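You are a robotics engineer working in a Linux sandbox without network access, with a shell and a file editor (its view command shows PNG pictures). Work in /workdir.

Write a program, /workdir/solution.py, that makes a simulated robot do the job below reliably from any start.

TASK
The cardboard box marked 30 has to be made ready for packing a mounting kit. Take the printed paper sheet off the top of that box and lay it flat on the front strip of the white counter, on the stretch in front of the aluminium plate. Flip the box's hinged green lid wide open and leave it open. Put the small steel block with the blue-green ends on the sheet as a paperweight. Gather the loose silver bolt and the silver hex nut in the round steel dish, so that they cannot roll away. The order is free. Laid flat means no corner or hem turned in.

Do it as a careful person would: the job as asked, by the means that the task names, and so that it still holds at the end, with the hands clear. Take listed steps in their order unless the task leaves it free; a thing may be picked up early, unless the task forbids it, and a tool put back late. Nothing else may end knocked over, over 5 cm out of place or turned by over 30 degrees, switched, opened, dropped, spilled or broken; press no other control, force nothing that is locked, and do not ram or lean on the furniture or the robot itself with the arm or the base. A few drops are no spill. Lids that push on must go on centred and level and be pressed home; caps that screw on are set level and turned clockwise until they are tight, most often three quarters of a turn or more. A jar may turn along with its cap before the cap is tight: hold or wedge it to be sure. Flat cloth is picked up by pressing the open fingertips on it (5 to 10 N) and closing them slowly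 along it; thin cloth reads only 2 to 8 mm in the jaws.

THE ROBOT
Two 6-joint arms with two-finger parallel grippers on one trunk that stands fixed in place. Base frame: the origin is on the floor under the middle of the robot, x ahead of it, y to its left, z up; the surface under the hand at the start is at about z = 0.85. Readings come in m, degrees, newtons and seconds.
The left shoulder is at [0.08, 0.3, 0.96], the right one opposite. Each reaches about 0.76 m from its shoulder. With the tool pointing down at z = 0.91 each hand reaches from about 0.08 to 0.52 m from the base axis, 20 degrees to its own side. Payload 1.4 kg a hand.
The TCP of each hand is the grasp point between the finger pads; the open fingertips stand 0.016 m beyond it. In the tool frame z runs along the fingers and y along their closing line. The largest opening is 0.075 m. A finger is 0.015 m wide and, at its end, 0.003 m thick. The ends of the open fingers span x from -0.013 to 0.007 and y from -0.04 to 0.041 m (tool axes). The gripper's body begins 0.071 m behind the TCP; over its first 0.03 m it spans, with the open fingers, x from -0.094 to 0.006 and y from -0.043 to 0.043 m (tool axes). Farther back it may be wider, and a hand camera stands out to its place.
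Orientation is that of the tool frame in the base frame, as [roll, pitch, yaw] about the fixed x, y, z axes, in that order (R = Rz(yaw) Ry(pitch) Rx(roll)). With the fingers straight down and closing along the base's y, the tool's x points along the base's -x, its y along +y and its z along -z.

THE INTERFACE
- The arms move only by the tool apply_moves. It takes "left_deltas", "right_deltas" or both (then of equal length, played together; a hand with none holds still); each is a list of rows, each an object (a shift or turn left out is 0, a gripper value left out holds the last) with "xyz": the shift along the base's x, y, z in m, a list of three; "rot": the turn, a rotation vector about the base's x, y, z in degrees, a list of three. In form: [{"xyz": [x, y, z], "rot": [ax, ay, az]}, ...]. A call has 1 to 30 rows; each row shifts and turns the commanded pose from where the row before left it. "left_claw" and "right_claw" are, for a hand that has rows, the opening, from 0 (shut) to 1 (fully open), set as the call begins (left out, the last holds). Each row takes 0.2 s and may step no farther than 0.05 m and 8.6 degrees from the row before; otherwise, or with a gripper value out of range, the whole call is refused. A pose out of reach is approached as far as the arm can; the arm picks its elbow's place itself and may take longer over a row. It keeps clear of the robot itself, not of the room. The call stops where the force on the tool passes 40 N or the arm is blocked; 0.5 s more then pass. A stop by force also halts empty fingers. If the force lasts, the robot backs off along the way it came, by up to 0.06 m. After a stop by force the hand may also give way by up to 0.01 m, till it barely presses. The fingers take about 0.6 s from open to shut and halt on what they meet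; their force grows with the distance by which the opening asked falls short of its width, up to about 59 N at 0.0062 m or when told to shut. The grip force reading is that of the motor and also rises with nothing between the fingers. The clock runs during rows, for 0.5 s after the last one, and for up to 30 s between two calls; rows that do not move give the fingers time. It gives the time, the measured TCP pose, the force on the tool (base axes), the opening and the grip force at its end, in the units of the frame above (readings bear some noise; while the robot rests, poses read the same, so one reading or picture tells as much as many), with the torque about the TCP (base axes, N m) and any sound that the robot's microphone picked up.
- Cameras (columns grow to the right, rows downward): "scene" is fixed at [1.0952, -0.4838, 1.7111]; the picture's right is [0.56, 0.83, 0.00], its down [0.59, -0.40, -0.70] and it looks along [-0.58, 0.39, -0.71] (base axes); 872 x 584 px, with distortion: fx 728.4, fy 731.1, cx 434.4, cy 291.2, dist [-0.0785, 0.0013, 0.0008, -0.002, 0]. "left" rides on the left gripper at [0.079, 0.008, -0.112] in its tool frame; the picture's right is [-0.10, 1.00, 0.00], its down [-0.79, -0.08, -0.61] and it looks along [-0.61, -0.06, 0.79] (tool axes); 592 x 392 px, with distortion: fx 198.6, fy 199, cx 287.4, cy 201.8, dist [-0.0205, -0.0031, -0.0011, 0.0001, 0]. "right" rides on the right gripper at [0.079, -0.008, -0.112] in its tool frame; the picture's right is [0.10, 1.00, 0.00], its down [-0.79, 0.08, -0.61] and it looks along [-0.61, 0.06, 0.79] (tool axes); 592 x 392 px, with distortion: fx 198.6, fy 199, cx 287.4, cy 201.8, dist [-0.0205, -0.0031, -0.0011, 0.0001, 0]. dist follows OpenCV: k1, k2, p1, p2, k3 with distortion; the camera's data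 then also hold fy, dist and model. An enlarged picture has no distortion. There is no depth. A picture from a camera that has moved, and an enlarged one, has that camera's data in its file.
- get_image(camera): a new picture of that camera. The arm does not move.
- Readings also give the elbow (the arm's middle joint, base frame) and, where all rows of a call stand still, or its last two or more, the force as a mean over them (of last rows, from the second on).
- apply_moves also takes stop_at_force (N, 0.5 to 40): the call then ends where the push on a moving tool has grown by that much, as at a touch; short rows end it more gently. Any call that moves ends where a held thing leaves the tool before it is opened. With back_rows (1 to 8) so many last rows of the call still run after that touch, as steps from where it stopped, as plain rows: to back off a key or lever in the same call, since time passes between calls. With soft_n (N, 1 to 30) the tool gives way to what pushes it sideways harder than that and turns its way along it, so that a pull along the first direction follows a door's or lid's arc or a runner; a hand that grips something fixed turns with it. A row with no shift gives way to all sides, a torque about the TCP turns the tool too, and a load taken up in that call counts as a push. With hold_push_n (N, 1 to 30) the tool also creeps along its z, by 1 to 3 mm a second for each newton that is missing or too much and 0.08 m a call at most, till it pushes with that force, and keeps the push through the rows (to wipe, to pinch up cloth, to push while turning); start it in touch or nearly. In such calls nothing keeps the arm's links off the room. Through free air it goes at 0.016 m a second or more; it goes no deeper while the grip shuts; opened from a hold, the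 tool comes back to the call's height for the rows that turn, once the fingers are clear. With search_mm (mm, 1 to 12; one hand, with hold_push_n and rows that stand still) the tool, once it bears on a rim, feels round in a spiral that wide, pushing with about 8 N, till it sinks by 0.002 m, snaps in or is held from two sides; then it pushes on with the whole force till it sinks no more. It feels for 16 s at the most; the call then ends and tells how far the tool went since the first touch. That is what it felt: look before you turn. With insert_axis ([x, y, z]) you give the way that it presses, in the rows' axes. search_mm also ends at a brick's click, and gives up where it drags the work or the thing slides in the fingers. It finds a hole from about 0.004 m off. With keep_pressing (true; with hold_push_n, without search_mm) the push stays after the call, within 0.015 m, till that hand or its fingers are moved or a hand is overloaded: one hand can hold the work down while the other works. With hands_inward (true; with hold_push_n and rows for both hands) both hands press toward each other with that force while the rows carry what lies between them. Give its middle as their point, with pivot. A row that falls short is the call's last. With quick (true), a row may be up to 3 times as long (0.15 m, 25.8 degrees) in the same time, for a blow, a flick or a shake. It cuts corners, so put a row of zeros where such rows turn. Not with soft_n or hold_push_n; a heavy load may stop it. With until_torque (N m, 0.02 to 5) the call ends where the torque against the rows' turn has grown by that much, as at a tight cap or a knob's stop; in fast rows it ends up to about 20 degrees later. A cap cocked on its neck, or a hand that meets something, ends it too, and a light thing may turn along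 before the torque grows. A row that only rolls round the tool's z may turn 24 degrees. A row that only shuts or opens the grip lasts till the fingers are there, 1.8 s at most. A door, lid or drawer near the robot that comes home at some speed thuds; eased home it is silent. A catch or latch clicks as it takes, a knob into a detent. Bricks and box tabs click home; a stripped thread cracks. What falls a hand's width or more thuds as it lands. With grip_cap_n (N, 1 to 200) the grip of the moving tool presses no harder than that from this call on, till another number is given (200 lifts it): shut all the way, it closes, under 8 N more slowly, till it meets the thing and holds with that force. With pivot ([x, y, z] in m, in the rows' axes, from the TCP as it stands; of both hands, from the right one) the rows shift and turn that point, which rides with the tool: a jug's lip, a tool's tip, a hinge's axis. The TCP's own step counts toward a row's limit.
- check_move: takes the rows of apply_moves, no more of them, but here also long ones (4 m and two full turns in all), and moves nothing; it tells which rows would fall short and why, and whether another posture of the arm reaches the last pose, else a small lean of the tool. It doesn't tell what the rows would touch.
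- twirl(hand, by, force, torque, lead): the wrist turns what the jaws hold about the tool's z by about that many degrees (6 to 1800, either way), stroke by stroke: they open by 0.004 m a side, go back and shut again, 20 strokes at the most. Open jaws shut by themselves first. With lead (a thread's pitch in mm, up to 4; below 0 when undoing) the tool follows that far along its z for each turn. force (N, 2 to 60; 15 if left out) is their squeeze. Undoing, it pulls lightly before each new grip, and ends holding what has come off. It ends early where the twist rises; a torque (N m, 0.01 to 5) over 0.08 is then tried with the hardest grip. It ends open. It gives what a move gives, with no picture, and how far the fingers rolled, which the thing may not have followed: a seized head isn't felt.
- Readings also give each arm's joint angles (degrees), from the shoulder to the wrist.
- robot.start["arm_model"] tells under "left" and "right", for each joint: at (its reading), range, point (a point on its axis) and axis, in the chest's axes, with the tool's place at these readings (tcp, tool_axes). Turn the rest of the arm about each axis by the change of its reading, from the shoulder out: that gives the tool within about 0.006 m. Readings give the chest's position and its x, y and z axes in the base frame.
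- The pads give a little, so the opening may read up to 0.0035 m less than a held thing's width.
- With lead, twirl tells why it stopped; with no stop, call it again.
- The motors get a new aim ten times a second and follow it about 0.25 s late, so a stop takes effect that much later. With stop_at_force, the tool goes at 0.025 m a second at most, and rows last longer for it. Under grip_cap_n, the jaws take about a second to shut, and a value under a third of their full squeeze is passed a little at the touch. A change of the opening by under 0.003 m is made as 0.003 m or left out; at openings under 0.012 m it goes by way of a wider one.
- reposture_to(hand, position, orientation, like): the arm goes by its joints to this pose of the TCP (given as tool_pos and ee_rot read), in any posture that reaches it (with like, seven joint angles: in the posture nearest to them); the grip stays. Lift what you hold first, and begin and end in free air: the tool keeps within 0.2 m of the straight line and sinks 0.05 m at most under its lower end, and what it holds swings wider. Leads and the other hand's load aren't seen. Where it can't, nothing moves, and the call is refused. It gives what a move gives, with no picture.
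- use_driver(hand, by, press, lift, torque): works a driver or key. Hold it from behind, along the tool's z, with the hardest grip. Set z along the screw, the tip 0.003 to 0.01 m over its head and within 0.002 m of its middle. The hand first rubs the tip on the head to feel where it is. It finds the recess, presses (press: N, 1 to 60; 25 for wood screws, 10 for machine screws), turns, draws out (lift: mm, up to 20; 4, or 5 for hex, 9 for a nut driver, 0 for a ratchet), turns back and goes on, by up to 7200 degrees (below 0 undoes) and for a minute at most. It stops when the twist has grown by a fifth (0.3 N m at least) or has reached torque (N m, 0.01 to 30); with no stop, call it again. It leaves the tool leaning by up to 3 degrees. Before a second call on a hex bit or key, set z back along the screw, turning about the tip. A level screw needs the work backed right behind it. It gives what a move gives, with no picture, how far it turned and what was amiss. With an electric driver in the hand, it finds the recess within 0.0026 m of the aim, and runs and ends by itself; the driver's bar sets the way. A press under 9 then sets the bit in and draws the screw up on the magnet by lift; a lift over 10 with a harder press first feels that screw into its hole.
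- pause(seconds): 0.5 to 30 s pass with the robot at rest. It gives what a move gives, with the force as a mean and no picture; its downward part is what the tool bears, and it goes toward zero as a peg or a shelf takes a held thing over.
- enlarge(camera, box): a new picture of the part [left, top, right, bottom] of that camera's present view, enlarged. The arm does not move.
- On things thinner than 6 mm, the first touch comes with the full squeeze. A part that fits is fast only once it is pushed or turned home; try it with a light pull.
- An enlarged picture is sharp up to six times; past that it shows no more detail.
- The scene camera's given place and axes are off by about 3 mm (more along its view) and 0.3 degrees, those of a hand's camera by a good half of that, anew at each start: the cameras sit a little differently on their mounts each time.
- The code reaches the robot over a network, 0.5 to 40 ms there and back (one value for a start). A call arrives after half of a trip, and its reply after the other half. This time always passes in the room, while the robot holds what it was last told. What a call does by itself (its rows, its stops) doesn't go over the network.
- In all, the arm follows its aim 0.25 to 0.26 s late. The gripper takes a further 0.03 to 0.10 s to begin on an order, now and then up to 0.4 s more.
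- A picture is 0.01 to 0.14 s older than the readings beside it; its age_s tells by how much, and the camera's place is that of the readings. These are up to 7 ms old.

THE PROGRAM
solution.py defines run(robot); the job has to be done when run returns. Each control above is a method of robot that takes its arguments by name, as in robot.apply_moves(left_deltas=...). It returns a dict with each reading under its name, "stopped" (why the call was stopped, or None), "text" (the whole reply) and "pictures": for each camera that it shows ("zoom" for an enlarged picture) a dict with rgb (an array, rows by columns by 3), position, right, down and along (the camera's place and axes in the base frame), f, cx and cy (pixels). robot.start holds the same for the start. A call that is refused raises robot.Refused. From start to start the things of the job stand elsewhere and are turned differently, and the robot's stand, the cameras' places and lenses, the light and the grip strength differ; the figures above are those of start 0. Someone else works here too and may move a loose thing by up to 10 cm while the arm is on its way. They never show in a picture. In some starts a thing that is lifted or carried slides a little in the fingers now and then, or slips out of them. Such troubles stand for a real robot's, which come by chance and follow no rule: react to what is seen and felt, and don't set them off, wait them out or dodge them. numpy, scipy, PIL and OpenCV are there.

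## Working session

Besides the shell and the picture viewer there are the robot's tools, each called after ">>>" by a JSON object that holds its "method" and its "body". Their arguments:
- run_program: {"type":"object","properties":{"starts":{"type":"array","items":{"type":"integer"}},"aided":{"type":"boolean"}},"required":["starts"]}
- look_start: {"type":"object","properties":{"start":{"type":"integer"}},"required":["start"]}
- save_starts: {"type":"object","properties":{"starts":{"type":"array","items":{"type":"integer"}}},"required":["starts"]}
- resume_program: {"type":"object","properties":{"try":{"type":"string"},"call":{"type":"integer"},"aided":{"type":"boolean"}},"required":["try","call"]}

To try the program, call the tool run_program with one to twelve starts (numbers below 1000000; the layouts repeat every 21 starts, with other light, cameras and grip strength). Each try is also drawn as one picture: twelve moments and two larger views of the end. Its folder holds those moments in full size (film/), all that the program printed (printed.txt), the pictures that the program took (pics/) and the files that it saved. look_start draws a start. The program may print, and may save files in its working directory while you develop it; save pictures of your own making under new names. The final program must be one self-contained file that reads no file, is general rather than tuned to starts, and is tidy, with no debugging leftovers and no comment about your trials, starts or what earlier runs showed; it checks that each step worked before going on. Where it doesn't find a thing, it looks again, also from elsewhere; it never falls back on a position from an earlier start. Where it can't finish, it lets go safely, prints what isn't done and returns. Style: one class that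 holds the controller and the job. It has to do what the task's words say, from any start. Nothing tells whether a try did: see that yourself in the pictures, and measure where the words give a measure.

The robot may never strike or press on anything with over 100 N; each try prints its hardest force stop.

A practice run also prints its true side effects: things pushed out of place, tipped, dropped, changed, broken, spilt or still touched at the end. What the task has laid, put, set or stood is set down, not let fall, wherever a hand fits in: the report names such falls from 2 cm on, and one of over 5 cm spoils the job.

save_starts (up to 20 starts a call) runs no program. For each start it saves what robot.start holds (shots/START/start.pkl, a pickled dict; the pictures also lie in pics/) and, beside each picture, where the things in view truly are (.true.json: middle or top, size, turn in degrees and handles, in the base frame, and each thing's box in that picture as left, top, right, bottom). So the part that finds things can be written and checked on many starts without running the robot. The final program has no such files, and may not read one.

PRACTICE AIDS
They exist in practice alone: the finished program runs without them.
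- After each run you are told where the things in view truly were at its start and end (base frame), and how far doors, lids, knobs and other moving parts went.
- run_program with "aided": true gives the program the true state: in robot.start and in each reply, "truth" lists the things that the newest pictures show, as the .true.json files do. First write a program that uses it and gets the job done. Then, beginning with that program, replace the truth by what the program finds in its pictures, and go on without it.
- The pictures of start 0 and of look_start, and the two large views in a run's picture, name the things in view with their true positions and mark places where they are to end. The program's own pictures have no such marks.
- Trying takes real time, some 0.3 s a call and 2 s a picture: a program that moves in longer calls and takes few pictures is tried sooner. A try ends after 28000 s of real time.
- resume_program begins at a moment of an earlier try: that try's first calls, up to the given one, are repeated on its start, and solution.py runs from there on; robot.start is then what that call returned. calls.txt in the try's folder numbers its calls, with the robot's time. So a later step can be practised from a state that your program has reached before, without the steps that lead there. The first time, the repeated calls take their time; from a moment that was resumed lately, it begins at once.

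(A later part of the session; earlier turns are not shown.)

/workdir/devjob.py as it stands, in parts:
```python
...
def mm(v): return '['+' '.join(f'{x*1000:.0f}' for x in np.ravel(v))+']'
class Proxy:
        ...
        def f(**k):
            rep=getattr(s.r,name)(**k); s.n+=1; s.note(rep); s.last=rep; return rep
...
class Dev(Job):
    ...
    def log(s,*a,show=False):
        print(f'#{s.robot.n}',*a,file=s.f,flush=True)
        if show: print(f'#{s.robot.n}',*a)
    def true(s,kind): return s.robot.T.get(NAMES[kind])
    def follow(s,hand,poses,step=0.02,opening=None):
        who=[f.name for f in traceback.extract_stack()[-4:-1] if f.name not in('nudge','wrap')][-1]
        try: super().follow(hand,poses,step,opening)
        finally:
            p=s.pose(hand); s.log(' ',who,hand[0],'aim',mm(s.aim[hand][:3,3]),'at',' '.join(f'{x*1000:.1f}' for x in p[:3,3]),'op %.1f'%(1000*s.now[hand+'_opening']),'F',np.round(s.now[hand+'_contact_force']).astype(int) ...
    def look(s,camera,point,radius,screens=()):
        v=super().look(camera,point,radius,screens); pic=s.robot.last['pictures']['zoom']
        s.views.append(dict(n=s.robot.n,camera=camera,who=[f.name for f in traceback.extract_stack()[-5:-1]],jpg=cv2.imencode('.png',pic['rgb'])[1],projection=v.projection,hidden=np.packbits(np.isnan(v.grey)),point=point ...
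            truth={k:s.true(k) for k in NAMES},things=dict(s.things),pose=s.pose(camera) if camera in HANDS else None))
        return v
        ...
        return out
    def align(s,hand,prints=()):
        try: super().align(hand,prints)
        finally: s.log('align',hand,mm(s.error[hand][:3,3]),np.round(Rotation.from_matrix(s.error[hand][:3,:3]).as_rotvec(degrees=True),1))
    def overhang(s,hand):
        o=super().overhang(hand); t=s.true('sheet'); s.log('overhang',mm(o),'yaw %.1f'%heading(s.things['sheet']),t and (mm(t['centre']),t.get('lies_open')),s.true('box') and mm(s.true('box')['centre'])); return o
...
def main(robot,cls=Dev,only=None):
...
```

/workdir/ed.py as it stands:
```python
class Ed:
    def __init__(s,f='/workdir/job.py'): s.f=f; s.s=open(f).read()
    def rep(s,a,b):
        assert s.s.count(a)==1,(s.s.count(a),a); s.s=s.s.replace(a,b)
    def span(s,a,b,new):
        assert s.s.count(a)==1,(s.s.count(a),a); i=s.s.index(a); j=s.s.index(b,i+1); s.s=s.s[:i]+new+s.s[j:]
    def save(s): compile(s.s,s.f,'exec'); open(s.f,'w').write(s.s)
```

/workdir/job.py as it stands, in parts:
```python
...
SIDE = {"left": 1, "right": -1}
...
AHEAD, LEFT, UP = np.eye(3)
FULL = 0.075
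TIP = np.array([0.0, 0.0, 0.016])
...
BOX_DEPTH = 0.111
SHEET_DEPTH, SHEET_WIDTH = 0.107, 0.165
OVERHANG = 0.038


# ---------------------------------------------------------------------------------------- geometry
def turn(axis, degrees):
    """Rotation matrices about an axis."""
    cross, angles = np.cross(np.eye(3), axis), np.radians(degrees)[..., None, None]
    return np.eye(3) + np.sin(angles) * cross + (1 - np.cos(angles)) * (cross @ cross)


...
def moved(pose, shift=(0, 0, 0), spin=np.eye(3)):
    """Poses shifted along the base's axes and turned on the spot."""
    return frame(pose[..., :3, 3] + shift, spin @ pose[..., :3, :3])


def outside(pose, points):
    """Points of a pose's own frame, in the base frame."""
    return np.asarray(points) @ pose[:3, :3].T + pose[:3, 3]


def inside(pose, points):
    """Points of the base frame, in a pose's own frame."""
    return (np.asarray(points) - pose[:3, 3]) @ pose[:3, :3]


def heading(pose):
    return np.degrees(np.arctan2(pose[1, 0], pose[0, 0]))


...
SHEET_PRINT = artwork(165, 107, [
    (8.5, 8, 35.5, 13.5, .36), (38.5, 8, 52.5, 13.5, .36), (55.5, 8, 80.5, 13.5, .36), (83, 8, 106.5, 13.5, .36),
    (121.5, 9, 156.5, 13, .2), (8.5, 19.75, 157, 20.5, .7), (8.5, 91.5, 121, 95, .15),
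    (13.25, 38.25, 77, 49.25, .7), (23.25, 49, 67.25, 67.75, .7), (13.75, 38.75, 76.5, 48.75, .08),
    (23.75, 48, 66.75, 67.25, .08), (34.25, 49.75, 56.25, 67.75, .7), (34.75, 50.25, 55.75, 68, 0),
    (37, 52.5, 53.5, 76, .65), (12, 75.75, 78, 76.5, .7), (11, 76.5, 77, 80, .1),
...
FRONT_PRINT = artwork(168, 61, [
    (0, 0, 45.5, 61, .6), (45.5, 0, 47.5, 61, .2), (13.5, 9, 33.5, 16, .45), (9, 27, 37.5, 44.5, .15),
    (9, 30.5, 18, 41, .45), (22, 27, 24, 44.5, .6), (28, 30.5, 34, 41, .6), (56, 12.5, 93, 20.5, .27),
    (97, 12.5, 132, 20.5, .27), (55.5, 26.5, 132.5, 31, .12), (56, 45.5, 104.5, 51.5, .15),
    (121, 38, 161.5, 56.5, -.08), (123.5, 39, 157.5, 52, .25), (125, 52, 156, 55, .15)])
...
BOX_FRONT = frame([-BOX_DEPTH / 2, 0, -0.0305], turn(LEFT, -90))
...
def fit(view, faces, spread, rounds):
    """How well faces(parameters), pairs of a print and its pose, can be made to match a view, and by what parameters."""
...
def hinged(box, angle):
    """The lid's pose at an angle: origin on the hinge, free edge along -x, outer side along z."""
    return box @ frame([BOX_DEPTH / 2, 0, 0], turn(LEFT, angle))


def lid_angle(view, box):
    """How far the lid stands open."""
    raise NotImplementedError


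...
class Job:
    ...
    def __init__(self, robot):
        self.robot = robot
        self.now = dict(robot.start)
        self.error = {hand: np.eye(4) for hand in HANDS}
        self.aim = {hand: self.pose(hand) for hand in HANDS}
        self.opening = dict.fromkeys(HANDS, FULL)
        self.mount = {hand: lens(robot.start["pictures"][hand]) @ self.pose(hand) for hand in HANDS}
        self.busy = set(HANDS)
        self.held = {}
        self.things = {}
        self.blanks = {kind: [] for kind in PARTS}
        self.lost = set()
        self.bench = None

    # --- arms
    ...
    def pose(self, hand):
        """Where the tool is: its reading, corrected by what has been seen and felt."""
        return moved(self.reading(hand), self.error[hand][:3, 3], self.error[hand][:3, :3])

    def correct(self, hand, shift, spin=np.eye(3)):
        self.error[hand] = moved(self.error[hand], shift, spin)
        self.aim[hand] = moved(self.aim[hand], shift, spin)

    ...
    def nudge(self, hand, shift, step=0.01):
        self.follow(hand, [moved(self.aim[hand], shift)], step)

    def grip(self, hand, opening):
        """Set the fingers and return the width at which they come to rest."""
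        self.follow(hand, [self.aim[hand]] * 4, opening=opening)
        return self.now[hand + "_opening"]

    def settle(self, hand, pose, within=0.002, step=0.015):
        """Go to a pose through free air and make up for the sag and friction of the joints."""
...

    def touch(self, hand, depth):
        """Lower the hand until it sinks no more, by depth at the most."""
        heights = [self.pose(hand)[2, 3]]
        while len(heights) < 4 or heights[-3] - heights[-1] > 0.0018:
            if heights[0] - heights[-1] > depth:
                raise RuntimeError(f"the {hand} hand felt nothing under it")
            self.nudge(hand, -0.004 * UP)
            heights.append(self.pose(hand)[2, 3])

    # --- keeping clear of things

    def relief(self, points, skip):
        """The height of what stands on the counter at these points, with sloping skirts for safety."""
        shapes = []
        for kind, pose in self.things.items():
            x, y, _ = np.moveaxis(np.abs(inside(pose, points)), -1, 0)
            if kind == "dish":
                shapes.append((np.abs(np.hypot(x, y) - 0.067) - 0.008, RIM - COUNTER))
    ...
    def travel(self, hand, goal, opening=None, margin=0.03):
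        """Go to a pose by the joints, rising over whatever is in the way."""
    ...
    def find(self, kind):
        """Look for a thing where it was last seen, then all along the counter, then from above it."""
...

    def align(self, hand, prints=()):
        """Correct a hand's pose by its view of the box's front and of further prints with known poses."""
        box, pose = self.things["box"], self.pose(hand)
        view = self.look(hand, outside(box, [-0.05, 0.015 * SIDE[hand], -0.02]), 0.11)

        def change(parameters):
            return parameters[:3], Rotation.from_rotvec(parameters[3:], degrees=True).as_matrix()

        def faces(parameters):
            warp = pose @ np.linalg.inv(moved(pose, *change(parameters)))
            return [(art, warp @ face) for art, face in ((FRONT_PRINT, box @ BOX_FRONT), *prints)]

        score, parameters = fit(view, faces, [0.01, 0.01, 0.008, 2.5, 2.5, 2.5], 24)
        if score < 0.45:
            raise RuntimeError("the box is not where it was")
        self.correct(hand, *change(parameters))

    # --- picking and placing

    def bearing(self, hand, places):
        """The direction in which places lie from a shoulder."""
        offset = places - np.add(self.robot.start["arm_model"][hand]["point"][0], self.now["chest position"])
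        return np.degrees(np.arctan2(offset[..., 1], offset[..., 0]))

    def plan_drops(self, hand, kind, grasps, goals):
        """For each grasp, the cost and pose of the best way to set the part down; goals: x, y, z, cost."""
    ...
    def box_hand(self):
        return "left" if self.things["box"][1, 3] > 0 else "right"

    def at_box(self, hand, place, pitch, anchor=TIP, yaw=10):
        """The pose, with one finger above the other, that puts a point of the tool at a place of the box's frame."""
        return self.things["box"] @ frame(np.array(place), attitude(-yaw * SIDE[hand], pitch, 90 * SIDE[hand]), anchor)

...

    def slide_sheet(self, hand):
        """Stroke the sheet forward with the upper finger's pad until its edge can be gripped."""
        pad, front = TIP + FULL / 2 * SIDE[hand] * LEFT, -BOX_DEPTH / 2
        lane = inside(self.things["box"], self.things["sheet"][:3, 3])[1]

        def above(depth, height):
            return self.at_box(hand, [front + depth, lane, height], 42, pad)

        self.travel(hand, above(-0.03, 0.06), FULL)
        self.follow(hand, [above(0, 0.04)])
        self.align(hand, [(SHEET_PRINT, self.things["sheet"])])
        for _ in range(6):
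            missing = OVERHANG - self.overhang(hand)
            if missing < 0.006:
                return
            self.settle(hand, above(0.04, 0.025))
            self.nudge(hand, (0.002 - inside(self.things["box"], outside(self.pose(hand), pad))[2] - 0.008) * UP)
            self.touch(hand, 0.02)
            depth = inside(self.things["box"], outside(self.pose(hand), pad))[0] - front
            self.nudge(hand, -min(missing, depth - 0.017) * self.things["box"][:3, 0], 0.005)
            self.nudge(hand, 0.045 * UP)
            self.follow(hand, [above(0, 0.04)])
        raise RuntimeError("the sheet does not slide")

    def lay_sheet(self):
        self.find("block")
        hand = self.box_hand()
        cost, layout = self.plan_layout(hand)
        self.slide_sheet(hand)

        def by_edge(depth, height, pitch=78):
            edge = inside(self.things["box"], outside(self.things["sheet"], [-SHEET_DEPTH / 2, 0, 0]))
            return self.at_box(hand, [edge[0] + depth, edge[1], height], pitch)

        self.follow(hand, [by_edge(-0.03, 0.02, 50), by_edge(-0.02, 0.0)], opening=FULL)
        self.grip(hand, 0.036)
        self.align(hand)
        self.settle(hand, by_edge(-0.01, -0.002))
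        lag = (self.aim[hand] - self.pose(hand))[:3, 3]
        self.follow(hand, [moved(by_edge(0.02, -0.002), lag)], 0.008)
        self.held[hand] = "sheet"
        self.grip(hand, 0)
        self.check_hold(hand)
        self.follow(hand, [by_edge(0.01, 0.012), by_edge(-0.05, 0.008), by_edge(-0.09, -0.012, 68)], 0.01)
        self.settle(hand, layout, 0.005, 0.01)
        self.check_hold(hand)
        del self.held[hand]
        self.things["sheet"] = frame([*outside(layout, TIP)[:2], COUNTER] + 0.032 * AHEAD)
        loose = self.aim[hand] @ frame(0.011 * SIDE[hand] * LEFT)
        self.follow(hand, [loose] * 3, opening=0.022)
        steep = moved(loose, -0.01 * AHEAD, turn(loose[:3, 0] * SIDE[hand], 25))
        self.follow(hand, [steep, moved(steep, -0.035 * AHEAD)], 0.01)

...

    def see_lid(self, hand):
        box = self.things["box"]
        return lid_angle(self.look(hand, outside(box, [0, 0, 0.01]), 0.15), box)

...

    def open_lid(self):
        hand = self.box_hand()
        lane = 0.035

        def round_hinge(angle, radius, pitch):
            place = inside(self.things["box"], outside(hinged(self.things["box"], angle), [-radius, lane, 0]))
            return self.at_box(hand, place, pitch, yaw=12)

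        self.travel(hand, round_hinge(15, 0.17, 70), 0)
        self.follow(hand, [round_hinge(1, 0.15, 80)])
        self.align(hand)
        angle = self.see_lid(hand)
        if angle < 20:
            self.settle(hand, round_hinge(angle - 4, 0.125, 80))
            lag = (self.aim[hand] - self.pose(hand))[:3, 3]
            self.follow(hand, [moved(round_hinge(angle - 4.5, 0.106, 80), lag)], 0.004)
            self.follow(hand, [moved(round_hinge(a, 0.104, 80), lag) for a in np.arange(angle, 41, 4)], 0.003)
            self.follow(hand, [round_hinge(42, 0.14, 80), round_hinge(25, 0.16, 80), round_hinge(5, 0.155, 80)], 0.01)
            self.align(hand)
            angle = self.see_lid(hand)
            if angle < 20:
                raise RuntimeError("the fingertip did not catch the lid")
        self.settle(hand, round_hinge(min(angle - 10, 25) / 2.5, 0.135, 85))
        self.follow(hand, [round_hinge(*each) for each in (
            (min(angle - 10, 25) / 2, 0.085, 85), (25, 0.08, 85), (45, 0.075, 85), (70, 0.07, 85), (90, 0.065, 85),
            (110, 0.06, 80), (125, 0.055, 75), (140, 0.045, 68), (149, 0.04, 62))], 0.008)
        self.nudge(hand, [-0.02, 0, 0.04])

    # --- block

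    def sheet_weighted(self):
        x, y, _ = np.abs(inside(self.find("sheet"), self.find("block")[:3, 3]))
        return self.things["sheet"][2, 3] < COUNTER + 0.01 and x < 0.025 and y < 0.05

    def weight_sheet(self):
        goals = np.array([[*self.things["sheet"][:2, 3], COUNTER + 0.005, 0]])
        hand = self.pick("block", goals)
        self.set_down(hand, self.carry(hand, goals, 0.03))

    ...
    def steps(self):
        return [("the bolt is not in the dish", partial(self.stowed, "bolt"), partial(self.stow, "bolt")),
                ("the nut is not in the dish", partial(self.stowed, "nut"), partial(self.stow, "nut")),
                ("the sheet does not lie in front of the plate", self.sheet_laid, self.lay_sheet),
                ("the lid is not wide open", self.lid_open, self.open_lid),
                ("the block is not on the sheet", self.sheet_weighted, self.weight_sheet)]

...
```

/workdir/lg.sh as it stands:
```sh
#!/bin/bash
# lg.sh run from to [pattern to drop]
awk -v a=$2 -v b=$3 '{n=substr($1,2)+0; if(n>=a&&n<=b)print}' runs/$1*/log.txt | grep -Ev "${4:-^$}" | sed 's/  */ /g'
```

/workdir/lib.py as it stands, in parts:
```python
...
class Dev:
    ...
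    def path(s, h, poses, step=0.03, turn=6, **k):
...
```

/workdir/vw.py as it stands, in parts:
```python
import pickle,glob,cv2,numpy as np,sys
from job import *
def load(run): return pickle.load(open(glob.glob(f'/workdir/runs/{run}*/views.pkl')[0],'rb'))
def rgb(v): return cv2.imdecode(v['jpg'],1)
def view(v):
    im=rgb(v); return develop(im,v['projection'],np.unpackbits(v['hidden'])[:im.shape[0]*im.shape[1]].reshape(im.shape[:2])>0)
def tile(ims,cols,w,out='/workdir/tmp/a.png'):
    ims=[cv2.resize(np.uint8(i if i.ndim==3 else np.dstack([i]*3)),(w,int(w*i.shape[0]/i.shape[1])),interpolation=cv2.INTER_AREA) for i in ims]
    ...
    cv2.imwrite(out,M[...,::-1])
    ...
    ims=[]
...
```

View /workdir/tmp/a.png

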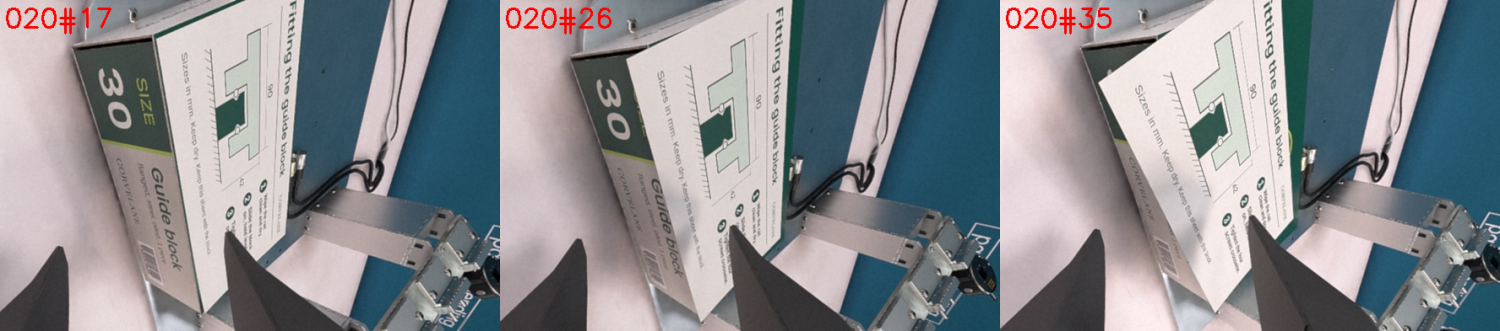

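```bash
cd /workdir && python - <<'E'
from ed import Ed
e=Ed()
e.span('    def touch(self, hand, depth):','    # --- keeping clear','''    def touch(self, hand, depth, slant=0 * UP):
        """Lower the hand, with some slant, until it sinks no more; by depth at the most."""
        heights = [self.pose(hand)[2, 3]]
        while len(heights) < 4 or heights[-3] - heights[-1] > 0.0018:
            if heights[0] - heights[-1] > depth:
                raise RuntimeError(f"the {hand} hand felt nothing under it")
            self.nudge(hand, 0.004 * (slant - UP))
            heights.append(self.pose(hand)[2, 3])

''')
e.span('    def slide_sheet(self, hand):','    def lay_sheet(self):','''    def slide_sheet(self, hand):
        """Stroke the sheet forward with the upper finger's pad until its edge can be gripped."""
        box, pad, front = self.things["box"], TIP + FULL / 2 * SIDE[hand] * LEFT, -BOX_DEPTH / 2

        def above(depth, height):
            """A pose for the pad, to that side of the sheet's middle which lags behind."""
            sheet = np.linalg.inv(box) @ self.things["sheet"]
            lane = np.clip(sheet[1, 3] - np.clip(0.004 * heading(sheet), -0.035, 0.035), -0.06, 0.06)
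            return self.at_box(hand, [front + depth, lane, height], 42, pad)

        def reach():
            return inside(box, outside(self.pose(hand), pad))[0] - front

        self.travel(hand, above(-0.03, 0.06), FULL)
        self.follow(hand, [above(0, 0.04)])
        self.align(hand, [(SHEET_PRINT, self.things["sheet"])])
        for _ in range(8):
            missing = OVERHANG - self.overhang(hand)
            if missing < 0.006:
                return
            self.settle(hand, above(0.044, 0.018))
            self.touch(hand, 0.03, -0.25 * box[:3, 0])
            end = max(reach() - missing, 0.018)
            for _ in range(12):
                if reach() < end + 0.002:
                    break
                self.nudge(hand, -0.006 * box[:3, 0], 0.003)
            self.follow(hand, [moved(self.aim[hand], (self.pose(hand) - self.aim[hand])[:3, 3] * 0.6 + 0.01 * UP)], 0.01)
            self.nudge(hand, 0.035 * UP)
            self.follow(hand, [above(0, 0.04)])
        raise RuntimeError("the sheet does not slide")

''')
e.save()
e=Ed('devjob.py')
e.rep("'op %.1f'%","'rot',np.round(Rotation.from_matrix(p[:3,:3]@s.aim[hand][:3,:3].T).as_rotvec(degrees=True),1),'op %.1f'%")
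e.save()
E
cat > solution.py <<'E'
import sys; sys.path.insert(0,'/workdir')
import devjob,job
from devjob import *
job.TRIES=1
class D(Dev):
    def follow(s,hand,poses,step=0.02,opening=None):
        super().follow(hand,poses,step,opening)
        if s.pose(hand)[0,3]>.56 and s.robot.n<110 and any(f.name=='slide_sheet' for f in traceback.extract_stack()):
            s.robot.enlarge(camera='scene',box=[500,300,640,400]); c=np.array(s.true('sheet')['own_corners']); d=c[3]-c[0]+c[2]-c[1]
            s.log('      sheet',mm(c.mean(0)),'%.1f'%np.degrees(np.arctan2(d[1],d[0])))
def run(robot): devjob.main(robot,D,only=('lay_sheet',))
E
```

```text
(no output)
```

>>> {"method": "resume_program", "body": {"try": "017_start0", "call": 93, "aided": true}}

```text
start 0: the program ran to its end; ended at 209 s after 128 calls; force stops 0; side effects: none; picture: runs/021_start0/film.png
truly, at the start (base frame, m): printed paper sheet middle [0.645, 0.045, 0.918], its own corners [[0.591, 0.128, 0.918], [0.592, -0.037, 0.92], [0.699, -0.037, 0.918], [0.698, 0.128, 0.919]], 100% lying open; counter front strip top [0.405, 0.07, 0.85], turned -90.0 degrees; white cardboard box lid middle [0.641, 0.045, 0.916], turned to -0.0 degrees (shut 0.0, open 165.0); small sample block middle [0.428, 0.288, 0.859], turned -81.0 degrees; bolt middle [0.521, -0.231, 0.859], turned 53.0 degrees; parts dish top [0.351, -0.146, 0.864], turned -12.0 degrees; nut middle [0.509, 0.024, 0.854], turned 159.0 degrees; steel parts dish middle [0.351, -0.146, 0.871], turned -12.0 degrees; dark laptop ctrl key middle [0.668, 0.31, 0.868], slid to -0.0 (shut 0.0, open 0.002); dark laptop alt key middle [0.668, 0.327, 0.868], slid to -0.0 (shut 0.0, open 0.002); dark laptop left key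 middle [0.669, 0.292, 0.868], slid to -0.0 (shut 0.0, open 0.002); dark laptop up key middle [0.67, 0.274, 0.868], slid to -0.0 (shut 0.0, open 0.002); dark laptop down key middle [0.67, 0.256, 0.868], slid to -0.0 (shut 0.0, open 0.002); dark laptop right key middle [0.671, 0.238, 0.868], slid to -0.0 (shut 0.0, open 0.002); dark laptop space key middle [0.665, 0.388, 0.868], slid to -0.0 (shut 0.0, open 0.002); dark laptop slash key middle [0.687, 0.306, 0.868], slid to -0.0 (shut 0.0, open 0.002)
truly, at the end (base frame, m): printed paper sheet middle [0.433, 0.038, 0.851], its own corners [[0.366, 0.111, 0.853], [0.394, -0.052, 0.854], [0.499, -0.034, 0.85], [0.472, 0.129, 0.851]], 100% lying open; counter front strip top [0.405, 0.07, 0.85], turned -90.0 degrees; white cardboard box lid middle [0.641, 0.046, 0.916], turned to -0.0 degrees (shut 0.0, open 165.0); small sample block middle [0.428, 0.288, 0.859], turned -81.0 degrees; bolt middle [0.355, -0.147, 0.873], turned 77.0 degrees; parts dish top [0.351, -0.146, 0.864], turned -12.0 degrees; nut middle [0.324, -0.147, 0.868], turned 112.0 degrees; steel parts dish middle [0.351, -0.146, 0.871], turned -12.0 degrees; grey laptop network plug middle [0.595, -0.527, 0.862], turned 1.0 degrees; dark laptop space key middle [0.665, 0.388, 0.868], slid to -0.0 (shut 0.0, open 0.002); dark laptop alt key middle [0.668, 0.327, 0.868], slid to -0.0 (shut 0.0, open 0.002); dark laptop ctrl key middle [0.668, 0.31, 0.868], slid to -0.0 (shut 0.0, open 0.002); dark laptop alt key middle [0.663, 0.448, 0.868], slid to -0.0 (shut 0.0, open 0.002); dark laptop left key middle [0.669, 0.292, 0.868], slid to -0.0 (shut 0.0, open 0.002); dark laptop menu key middle [0.662, 0.466, 0.868], slid to -0.0 (shut 0.0, open 0.002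); dark laptop up key middle [0.67, 0.274, 0.868], slid to -0.0 (shut 0.0, open 0.002)
truly, parts that move: white cardboard box lid turns from 0 (shut) to 165 (open) degrees: -0 at the start, -0 to -0 on the way, -0 at the end; dark laptop ctrl key slides from 0 (shut) to 2 (open) mm: -0 at the start, -0 to -0 on the way, -0 at the end; dark laptop alt key slides from 0 (shut) to 2 (open) mm: -0 at the start, -0 to -0 on the way, -0 at the end; dark laptop left key slides from 0 (shut) to 2 (open) mm: -0 at the start, -0 to -0 on the way, -0 at the end; dark laptop up key slides from 0 (shut) to 2 (open) mm: -0 at the start, -0 to -0 on the way, -0 at the end; dark laptop down key slides from 0 (shut) to 2 (open) mm: -0 at the start, -0 to -0 on the way, -0 at the end; dark laptop right key slides from 0 (shut) to 2 (open) mm: -0 at the start, -0 to -0 on the way, -0 at the end; dark laptop space key slides from 0 (shut) to 2 (open) mm: -0 at the start, -0 to -0 on the way, -0 at the end
#127 STEP lay_sheet True t=209 real=383
```

```bash
cd /workdir && ./lg.sh 021 17 62 | sed 's/ op 75.0//; s/slide_sheet/ss/' | awk '/ sheet \[/{printf " ||%s %s %s %s\n",$3,$4,$5,$6;next}{printf "\n%s",$0}' | grep -v '^$'; ./lg.sh 021 63 130 "touch|ss| sheet \[|slide_sheet"
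```

```text
#17 overhang [-3] yaw 0.7 ('[645 45 918]', 1.0) [646 45 886]
#18 follow l aim [591 56 922] at 589.1 55.0 925.9 rot [-0.1 -0.2 0.2] F [-9 6 -1] ||[645 46 919] 0.0
#20 follow l aim [593 56 917] at 590.9 56.5 919.0 rot [0.3 0.3 0.4] F [-7 4 -1] ||[645 46 919] 0.0
#22 follow l aim [594 55 920] at 593.5 54.8 923.8 rot [-0. -0.2 0.4] F [-7 5 0] ||[645 46 919] 0.0
#24 follow l aim [591 56 918] at 591.6 55.2 920.3 rot [0.1 0.1 0.3] F [ 3 -2 0] ||[645 46 919] 0.0
#26 follow l aim [590 56 914] at 590.5 55.8 916.1 rot [0.2 0.2 0.3] F [ 5 -3 1] ||[645 46 919] 0.0
#28 follow l aim [589 56 910] at 589.3 56.2 911.9 rot [0.3 0.4 0.3] F [1 0 2] ||[645 46 919] 0.0
#30 follow l aim [588 56 906] at 589.9 55.3 909.3 rot [-0. -0.2 0.3] F [ 2 -2 2] ||[646 46 919] 0.0
#32 follow l aim [587 56 902] at 591.2 54.6 909.1 rot [-0.2 -0.8 0.4] F [ 3 -2 2] ||[647 45 919] 0.5
#34 follow l aim [586 56 898] at 593.1 54.0 908.0 rot [-0.6 -1.8 0.5] F [ 4 -3 2] ||[648 45 919] -0.5
#36 follow l aim [580 56 898] at 590.9 54.3 907.7 rot [-0.7 -2.4 0.5] F [ 6 -4 1] ||[648 46 919] 0.5
#38 follow l aim [574 56 898] at 585.2 54.9 907.5 rot [-0.6 -2.5 0.6] F [ 6 -4 0] ||[644 46 919] 1.1
#40 follow l aim [568 56 898] at 579.1 54.7 907.4 rot [-0.5 -2.7 0.7] F [ 5 -2 0] ||[640 47 919] 1.6
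#42 follow l aim [562 55 898] at 573.3 54.8 907.3 rot [-0.5 -2.6 0.7] F [ 5 -3 2] ||[637 47 919] 2.4
#44 follow l aim [556 55 898] at 566.4 54.7 907.3 rot [-0.4 -2.5 0.7] F [ 4 -2 1] ||[633 48 919] 3.2
#46 follow l aim [562 55 914] at 562.0 57.4 909.7 rot [0.7 0.1 0.3] F [ 2 -1 -3] ||[630 48 919] 2.9
#48 follow l aim [562 55 949] at 562.1 58.2 937.8 rot [1.3 0.9 0.3] F [ 2 -1 -2] ||[630 48 919] 3.0
#50 follow l aim [547 55 944] at 549.1 57.5 938.1 rot [0.8 0.9 0.1] F [ 6 -5 0]
#51 overhang [13] yaw 2.9 ('[630 48 918]', 1.0) [646 45 886]
#52 follow l aim [591 45 922] at 589.2 45.9 925.8 rot [-0. -0.3 0.5] F [-8 4 -1] ||[630 48 919] 3.0
#54 follow l aim [594 44 917] at 592.2 43.9 921.0 rot [-0. -0.2 0.5] F [-6 3 0] ||[630 48 919] 3.0
#56 follow l aim [593 44 913] at 593.3 43.6 921.5 rot [-0.2 -0.5 0.5] F [0 0 1] ||[630 48 919] 3.0
#58 follow l aim [592 44 909] at 591.6 44.3 916.0 rot [ 0. -0.1 0.5] F [-1 0 1] ||[630 48 919] 3.0
#60 follow l aim [591 44 905] at 590.6 44.7 911.8 rot [ 0. -0.1 0.5] F [1 1 2] ||[630 48 919] 3.0
#62 follow l aim [590 44 901] at 591.0 43.9 909.6 rot [-0.2 -0.5 0.5] F [-1 0 2]
#64 follow l aim [589 44 897] at 592.1 43.0 908.5 rot [-0.5 -1. 0.5] op 75.0 F [ 2 -1 2]
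#66 follow l aim [588 44 893] at 593.4 42.3 907.8 rot [-0.8 -1.7 0.7] op 75.0 F [ 1 -2 2]
#68 follow l aim [587 44 889] at 595.1 41.4 907.1 rot [-1.1 -2.7 0.8] op 75.0 F [ 2 -1 3]
#70 follow l aim [581 44 889] at 593.8 40.5 906.5 rot [-1.6 -3.7 0.7] op 75.0 F [ 7 -4 0]
#72 follow l aim [575 44 889] at 589.3 41.1 906.6 rot [-1.3 -3.8 0.7] op 75.0 F [ 9 -7 1]
#74 follow l aim [569 44 889] at 582.5 41.0 906.4 rot [-1.1 -3.9 0.9] op 75.0 F [ 7 -4 2]
#76 follow l aim [563 43 889] at 577.0 40.8 906.1 rot [-1.1 -3.9 0.8] op 75.0 F [ 4 -3 3]
#78 follow l aim [557 43 889] at 570.3 40.9 906.3 rot [-1.1 -3.8 0.8] op 75.0 F [ 4 -3 0]
#80 follow l aim [565 42 909] at 564.6 44.9 910.0 rot [ 0.7 -0.1 0.2] op 75.0 F [-3 3 -1]
#82 follow l aim [565 42 944] at 563.9 45.4 931.4 rot [1.4 1.2 0.1] op 75.0 F [-1 2 -4]
#84 follow l aim [547 44 944] at 548.8 47.4 938.6 rot [0.7 0.8 0.1] op 75.0 F [ 7 -4 1]
#85 overhang [27] yaw 7.9 ('[616 48 918]', 1.0) [645 46 886]
#86 follow l aim [591 26 922] at 590.3 27.0 925.9 rot [-0.1 -0.2 0.5] op 75.0 F [-9 6 -2]
#88 follow l aim [593 25 917] at 590.4 26.7 920.9 rot [0.1 0.1 0.5] op 75.0 F [-7 3 0]
#90 follow l aim [592 25 913] at 590.9 26.0 919.6 rot [ 0. -0. 0.5] op 75.0 F [-2 1 1]
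#92 follow l aim [591 25 909] at 590.6 26.1 915.5 rot [ 0. -0.1 0.5] op 75.0 F [ 1 -1 2]
#94 follow l aim [590 25 905] at 590.2 26.3 911.5 rot [ 0. -0.1 0.5] op 75.0 F [ 1 -2 2]
#96 follow l aim [589 25 901] at 591.4 25.0 909.9 rot [-0.3 -0.6 0.4] op 75.0 F [ 2 -2 1]
#98 follow l aim [588 25 897] at 592.3 23.7 908.6 rot [-0.6 -1.2 0.4] op 75.0 F [ 4 -3 4]
#100 follow l aim [587 25 893] at 594.8 23.4 907.9 rot [-1. -2.4 0.6] op 75.0 F [ 4 -2 2]
#102 follow l aim [586 25 889] at 595.3 22.4 907.0 rot [-1.2 -2.8 0.7] op 75.0 F [ 2 -1 3]
#104 follow l aim [580 25 889] at 593.5 22.0 906.9 rot [-1.5 -3.5 0.6] op 75.0 F [ 6 -4 2]
#106 follow l aim [574 25 889] at 587.3 23.2 906.5 rot [-1.3 -3.6 0.6] op 75.0 F [ 6 -3 2]
#108 follow l aim [568 25 889] at 582.1 22.8 906.5 rot [-1.3 -3.8 0.7] op 75.0 F [ 4 -3 2]
#110 follow l aim [576 24 909] at 577.6 26.1 915.0 rot [ 0.3 -0.6 0.2] op 75.0 F [-6 4 0]
#111 follow l aim [576 24 944] at 576.9 26.2 939.1 rot [1. 0.4 0.2] op 75.0 F [-1 0 -1]
#112 follow l aim [547 26 944] at 548.0 27.8 936.8 rot [ 0.8 1.3 -0.1] op 75.0 F [ 6 -5 2]
#113 overhang [39] yaw 10.6 ('[604 49 918]', 1.0) [645 46 886]
#114 follow l aim [511 42 920] at 513.6 43.5 925.3 rot [-0.3 0.5 0. ] op 75.0 F [ 1 -1 2]
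#115 follow l aim [511 42 920] at 513.4 43.2 925.3 rot [-0.6 -0. 0. ] op 36.0 F [0 0 2]
#116 align left [-8 5 7] [1.8 4.4 1.9]
#117 follow l aim [521 42 918] at 521.7 42.1 923.4 rot [-0.2 0.2 0.6] op 36.0 F [ 1 -2 0]
#118 follow l aim [521 43 912] at 520.6 42.7 917.0 rot [-0.2 0.2 0.7] op 36.0 F [ 0 -1 2]
#119 follow l aim [551 43 914] at 549.9 44.4 918.3 rot [-0.6 -0.2 0.6] op 36.0 F [-4 4 2]
#120 follow l aim [551 43 914] at 550.4 44.1 918.4 rot [-0.4 -0.1 0.3] op 1.5 F [-3 2 2]
#121 follow l aim [442 41 911] at 444.8 42.3 909.1 rot [ 0.1 0.2 -0. ] op 1.5 F [ 2 -3 -2]
#122 follow l aim [376 29 879] at 379.0 31.3 877.2 rot [0.4 0. 0.2] op 1.5 F [ 2 -4 -3]
#123 follow l aim [382 28 888] at 380.5 32.8 881.0 rot [1. 0.6 0.3] op 22.5 F [ 0 1 -2]
#124 follow l aim [337 28 888] at 340.0 27.5 885.4 rot [0.2 0.6 0.1] op 22.5 F [ 3 -3 -1]
#125 follow l aim [313 33 956] at 313.4 36.0 948.6 rot [0.9 1. 0. ] op 22.5 F [ 1 0 -3]
#126 follow l aim [270 360 1030] at 273.4 363.4 1030.3 rot [ 0.2 -0.3 -0.4] op 22.5 F [2 1 1]
#127 glimpse scene sheet 0.03 0.85 [428 39 851] 10; 0.21 [439 62 918] -160 | true ('[433 38 851]', None)
#127 STEP lay_sheet True t=209 real=383
```

```bash
cd /workdir
python - <<'E'
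from ed import Ed
e=Ed()
e.rep("np.clip(0.004 * heading(sheet), -0.035, 0.035)","np.clip(0.006 * heading(sheet), -0.04, 0.04)")
e.span('    def align(self, hand, prints=()):','    # --- picking and placing','''    def align(self, hand, kinds=("box",)):
        """Match a hand's view to the prints of the box and what lies on it: correct their place, and the hand's height and tilt."""
        pose, front = self.pose(hand), self.things["box"] @ BOX_FRONT
        view = self.look(hand, outside(self.things["box"], [-0.05, 0.015 * SIDE[hand], -0.02]), 0.11)
        prints = [(FRONT_PRINT, front) if kind == "box" else (SHEET_PRINT, self.things[kind]) for kind in kinds]

        def changes(parameters):
            x, y, yaw, z, roll, pitch = parameters
            return moved(front, [x, y, 0], turn(UP, yaw)) @ np.linalg.inv(front), z * UP, turn(AHEAD, roll) @ turn(LEFT, pitch)

        def faces(parameters):
            slide, *error = changes(parameters)
            warp = pose @ np.linalg.inv(moved(pose, *error)) @ slide
            return [(art, warp @ face) for art, face in prints]

        score, parameters = fit(view, faces, [0.012, 0.012, 3, 0.008, 2, 2], 24)
        if score < 0.4:
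            raise RuntimeError("the box is not where it was")
        slide, *error = changes(parameters)
        self.correct(hand, *error)
        self.things.update({kind: slide @ self.things[kind] for kind in kinds})

''')
e.rep('''        box, pad, front = self.things["box"], TIP + FULL / 2 * SIDE[hand] * LEFT, -BOX_DEPTH / 2
''','''        pad, front = TIP + FULL / 2 * SIDE[hand] * LEFT, -BOX_DEPTH / 2
''')
e.rep('sheet = np.linalg.inv(box) @ self.things["sheet"]','sheet = np.linalg.inv(self.things["box"]) @ self.things["sheet"]')
e.rep('return inside(box, outside(self.pose(hand), pad))[0] - front','return inside(self.things["box"], outside(self.pose(hand), pad))[0] - front')
e.rep('''        self.align(hand, [(SHEET_PRINT, self.things["sheet"])])
''','''        self.align(hand, ["box", "sheet"])
        back = -self.things["box"][:3, 0]
''')
e.rep('-0.25 * box[:3, 0]','0.25 * back')
e.rep('-0.006 * box[:3, 0]','0.006 * back')
e.rep('''        self.grip(hand, 0.036)
        self.align(hand)
''','''        self.grip(hand, 0.036)
        before = self.things["box"]
        self.align(hand)
        self.things["sheet"] = self.things["box"] @ np.linalg.inv(before) @ self.things["sheet"]
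''')
e.span('    def see_lid(self, hand):','    # --- block','''    def by_hinge(self, hand, angle, radius, pitch, lane=0.0):
        """The pose that puts the fingertips at an angle and a radius about the lid's hinge."""
        place = outside(hinged(np.eye(4), angle), [-radius, lane, 0])
        return self.at_box(hand, place, pitch, yaw=12)

    def see_lid(self, hand):
        """Look down at the box from in front of it and note how far its lid stands open."""
        self.follow(hand, [self.by_hinge(hand, 17, 0.16, 58)])
        self.align(hand)
        self.lid = lid_angle(self.look(hand, outside(self.things["box"], [0.02, 0, 0.03]), 0.2), self.things["box"])

    def catch_lid(self, hand):
        """Slide the fingertips up the box's front till they take the lid's edge along, and leave it ajar."""
        self.follow(hand, [self.by_hinge(hand, 1, 0.15, 80)])
        self.align(hand)
        self.settle(hand, self.by_hinge(hand, self.lid - 4.5, 0.125, 80))
        lead = (self.aim[hand] - self.pose(hand))[:3, 3]
        self.follow(hand, [moved(self.by_hinge(hand, self.lid - 5, 0.105, 80), lead)], 0.004)
        self.follow(hand, [moved(self.by_hinge(hand, angle, 0.104, 80), lead) for angle in np.arange(self.lid, 45, 4)], 0.003)
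        self.follow(hand, [self.by_hinge(hand, 46, 0.14, 80), self.by_hinge(hand, 30, 0.165, 70)], 0.01)

    def sweep_lid(self, hand):
        """Reach in under the lid's flap, push the lid over to its stop, and come back above the box."""
        entry = min(self.lid - 10, 30) / 2
        self.settle(hand, self.by_hinge(hand, 0.7 * entry, 0.135, 85, 0.035))
        self.follow(hand, [self.by_hinge(hand, *stage, 0.035) for stage in (
            (1.1 * entry, 0.085, 85), (25, 0.08, 85), (45, 0.075, 85), (70, 0.07, 85), (90, 0.065, 85),
            (110, 0.06, 80), (125, 0.055, 75), (140, 0.045, 68), (150, 0.04, 62))], 0.008)
        self.follow(hand, [self.by_hinge(hand, 90, 0.06, 62, 0.035), self.by_hinge(hand, 35, 0.11, 60, 0.02)])

    def open_lid(self):
        hand = self.box_hand()
        self.travel(hand, self.by_hinge(hand, 20, 0.18, 55), 0)
        self.see_lid(hand)
        if self.lid < 22:
            self.catch_lid(hand)
            self.see_lid(hand)
        if self.lid < 22:
            raise RuntimeError("the fingertips did not catch the lid")
        if self.lid < WIDE_OPEN:
            self.sweep_lid(hand)
            self.see_lid(hand)

''')
e.rep('OVERHANG = 0.038\n','OVERHANG = 0.038\nWIDE_OPEN = 148\n')
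e.rep('self.lid_open, self.open_lid','lambda: self.lid >= WIDE_OPEN, self.open_lid')
e.rep('        self.lost = set()\n','        self.lost = set()\n        self.lid = 0\n')
e.save()
e=Ed('devjob.py')
e.span('    def align(s,hand,prints=()):','    def overhang','''    def align(s,hand,kinds=("box",)):
        old=job.fit; sc=[]
        def f(*a): r=old(*a); sc.append(r[0]); return r
        job.fit=f
        try: super().align(hand,kinds)
        finally:
            job.fit=old; t=s.true('box'); l=s.true('lid')
            s.log('align',hand,'%.2f'%sc[0],'dz',mm(s.error[hand][2,3]),np.round(Rotation.from_matrix(s.error[hand][:3,:3]).as_rotvec(degrees=True),1),'box',mm(s.things['box'][:2,3]),'%.1f'%heading(s.things['box']),'| true',t and (mm(t['centre'][:2]),t['yaw']+90),l and l['now'])
''')
e.save()
E
cat > solution.py <<'E'
import sys; sys.path.insert(0,'/workdir')
import devjob,job
from devjob import *
job.TRIES=2
class D(Dev):
    def open_lid(s):
        s.find('block'); s.find('dish'); super().open_lid()
def run(robot): devjob.main(robot,D,only=('open_lid','weight_sheet'))
E
```

```text
(no output)
```

>>> {"method": "resume_program", "body": {"try": "021_start0", "call": 220, "aided": true}}

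```text
start 0: the program ran to its end; ended at 306 s after 64 calls; force stops 0; side effects: none; picture: runs/022_start0/film.png
truly, at the start (base frame, m): printed paper sheet middle [0.645, 0.045, 0.918], its own corners [[0.591, 0.128, 0.918], [0.592, -0.037, 0.92], [0.699, -0.037, 0.918], [0.698, 0.128, 0.919]], 100% lying open; counter front strip top [0.405, 0.07, 0.85], turned -90.0 degrees; white cardboard box lid middle [0.641, 0.045, 0.916], turned to -0.0 degrees (shut 0.0, open 165.0); small sample block middle [0.428, 0.288, 0.859], turned -81.0 degrees; bolt middle [0.521, -0.231, 0.859], turned 53.0 degrees; parts dish top [0.351, -0.146, 0.864], turned -12.0 degrees; nut middle [0.509, 0.024, 0.854], turned 159.0 degrees; steel parts dish middle [0.351, -0.146, 0.871], turned -12.0 degrees; dark laptop ctrl key middle [0.668, 0.31, 0.868], slid to -0.0 (shut 0.0, open 0.002); dark laptop alt key middle [0.668, 0.327, 0.868], slid to -0.0 (shut 0.0, open 0.002); dark laptop left key middle [0.669, 0.292, 0.868], slid to -0.0 (shut 0.0, open 0.002); dark laptop up key middle [0.67, 0.274, 0.868], slid to -0.0 (shut 0.0, open 0.002); dark laptop down key middle [0.67, 0.256, 0.868], slid to -0.0 (shut 0.0, open 0.002); dark laptop right key middle [0.671, 0.238, 0.868], slid to -0.0 (shut 0.0, open 0.002); dark laptop space key middle [0.665, 0.388, 0.868], slid to -0.0 (shut 0.0, open 0.002); dark laptop slash key middle [0.687, 0.306, 0.868], slid to -0.0 (shut 0.0, open 0.002)
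truly, at the end (base frame, m): printed paper sheet middle [0.433, 0.038, 0.851], its own corners [[0.366, 0.111, 0.853], [0.394, -0.052, 0.854], [0.499, -0.034, 0.85], [0.472, 0.129, 0.851]], 100% lying open; counter front strip top [0.405, 0.07, 0.85], turned -90.0 degrees; white cardboard box lid middle [0.771, 0.048, 0.942], turned to 157.2 degrees (shut 0.0, open 165.0); small sample block middle [0.482, 0.327, 0.859], turned -81.0 degrees; bolt middle [0.355, -0.147, 0.873], turned 77.0 degrees; parts dish top [0.351, -0.146, 0.864], turned -12.0 degrees; nut middle [0.324, -0.147, 0.868], turned 112.0 degrees; steel parts dish middle [0.351, -0.146, 0.871], turned -12.0 degrees; grey laptop network plug middle [0.595, -0.527, 0.862], turned 1.0 degrees; demo flyer middle [0.385, -0.73, 0.85], its own corners [[0.3, -0.827, 0.85], [0.448, -0.842, 0.85], [0.47, -0.633, 0.85], [0.322, -0.618, 0.85]], 100% lying open; dark laptop space key middle [0.665, 0.388, 0.868], slid to -0.0 (shut 0.0, open 0.002); dark laptop alt key middle [0.668, 0.327, 0.868], slid to -0.0 (shut 0.0, open 0.002); dark laptop ctrl key middle [0.668, 0.31, 0.868], slid to -0.0 (shut 0.0, open 0.002); suction tool middle [0.67, -0.192, 1.026], turned 87.0 degrees; dark laptop alt key middle [0.663, 0.448, 0.868], slid to -0.0 (shut 0.0, open 0.002); grey laptop ctrl key middle [0.622, -0.562, 0.873], slid to -0.0 (shut 0.0, open 0.002)
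truly, parts that move: white cardboard box lid turns from 0 (shut) to 165 (open) degrees: -0 at the start, -0 to 157.2 on the way, 157.2 at the end; dark laptop ctrl key slides from 0 (shut) to 2 (open) mm: -0 at the start, -0 to -0 on the way, -0 at the end; dark laptop alt key slides from 0 (shut) to 2 (open) mm: -0 at the start, -0 to -0 on the way, -0 at the end; dark laptop left key slides from 0 (shut) to 2 (open) mm: -0 at the start, -0 to -0 on the way, -0 at the end; dark laptop up key slides from 0 (shut) to 2 (open) mm: -0 at the start, -0 to -0 on the way, -0 at the end; dark laptop down key slides from 0 (shut) to 2 (open) mm: -0 at the start, -0 to -0 on the way, -0 at the end; dark laptop right key slides from 0 (shut) to 2 (open) mm: -0 at the start, -0 to -0 on the way, -0 at the end; dark laptop space key slides from 0 (shut) to 2 (open) mm: -0 at the start, -0 to -0 on the way, -0 at the end
#40 STEP open_lid True t=270 real=132
#43 grasp block left [423 290 866] tilt 0 lean 0 yaw 100
#46 Starting a step afresh: the block is not where it was.
#53 grasp block left [476 329 866] tilt 0 lean 0 yaw 100
#56 Starting a step afresh: the block is not where it was.
#63 STEP weight_sheet False t=305 real=218
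```

```bash
cd /workdir && ./lg.sh 022 14 64 "glimpse scene|withdraw|travel" | sed 's/ rot.*F/ F/'; python vw.py 3 500 022:$(grep -E " lid |glimpse left" runs/022*/log.txt | cut -d' ' -f1 | tr -d '#' | paste -sd,)
```

```text
#15 see_lid l aim [530 50 972] at 525.3 46.8 977.3 F [ 0 -1 2]
#16 align left 0.80 dz [2] [1. 0.2 0. ] box [650 45] 0.4 | true ('[645 46]', 0.0) -0.0
#17 lid -0.0 true (-0.0, '[701 46 918]')
#18 catch_lid l aim [540 47 922] at 539.4 45.9 926.8 F [-3 1 4]
#19 align left 0.77 dz [0] [1.2 0.2 0. ] box [649 40] -0.2 | true ('[645 46]', 0.0) -0.0
#20 settle l aim [565 44 910] at 559.8 42.0 912.7 F [-6 3 3]
#21 settle l aim [571 47 907] at 565.3 46.1 908.2 F [-3 2 3]
#22 settle l aim [571 44 909] at 565.9 44.0 909.9 F [-3 2 2]
#23 catch_lid l aim [590 44 909] at 581.1 40.1 912.8 F [-7 1 2]
#25 catch_lid l aim [619 44 991] at 613.9 40.1 989.6 F [-4 1 -1]
#26 catch_lid l aim [547 44 1005] at 547.0 42.2 999.8 F [ 2 -2 -1]
#27 see_lid l aim [539 44 972] at 536.1 44.3 977.0 F [-2 2 1]
#28 align left 0.74 dz [1] [ 1.1 0.7 -0. ] box [664 40] 2.5 | true ('[661 44]', 2.0) 39.1
#29 lid 39.1 true (39.1, '[717 46 918]')
#30 settle l aim [569 75 942] at 566.5 69.8 945.8 F [-3 1 4]
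#31 settle l aim [573 81 938] at 569.9 78.0 941.6 F [0 0 3]
#32 settle l aim [572 77 939] at 568.9 76.3 940.5 F [-2 2 2]
#33 settle l aim [573 75 941] at 569.7 75.5 941.9 F [-5 4 2]
#34 sweep_lid l aim [739 82 945] at 735.8 79.0 951.7 F [-10 3 -1]
#35 sweep_lid l aim [615 61 988] at 614.7 59.6 978.0 F [ 8 -4 0]
#36 see_lid l aim [553 38 972] at 553.0 36.2 963.1 F [ 3 -2 -1]
#37 align left 0.73 dz [-0] [ 1.1 1. -0. ] box [663 41] 2.6 | true ('[662 44]', 2.0) 157.2
#38 lid 157.2 true (157.2, '[717 46 918]')
#40 STEP open_lid True t=270 real=132
#43 grasp block left [423 290 866] tilt 0 lean 0 yaw 100
#45 pick l aim [423 290 907] at 422.1 288.6 908.1 F [-3 0 1]
#46 glimpse left block 0.04 | true ('[482 327 859]', -81.0)
#46 Starting a step afresh: the block is not where it was.
#53 grasp block left [476 329 866] tilt 0 lean 0 yaw 100
#55 pick l aim [476 329 907] at 475.2 327.8 909.4 F [ 1 -1 2]
#56 glimpse left block 0.04 | true ('[482 327 859]', -81.0)
#56 Starting a step afresh: the block is not where it was.
#63 STEP weight_sheet False t=305 real=218
```

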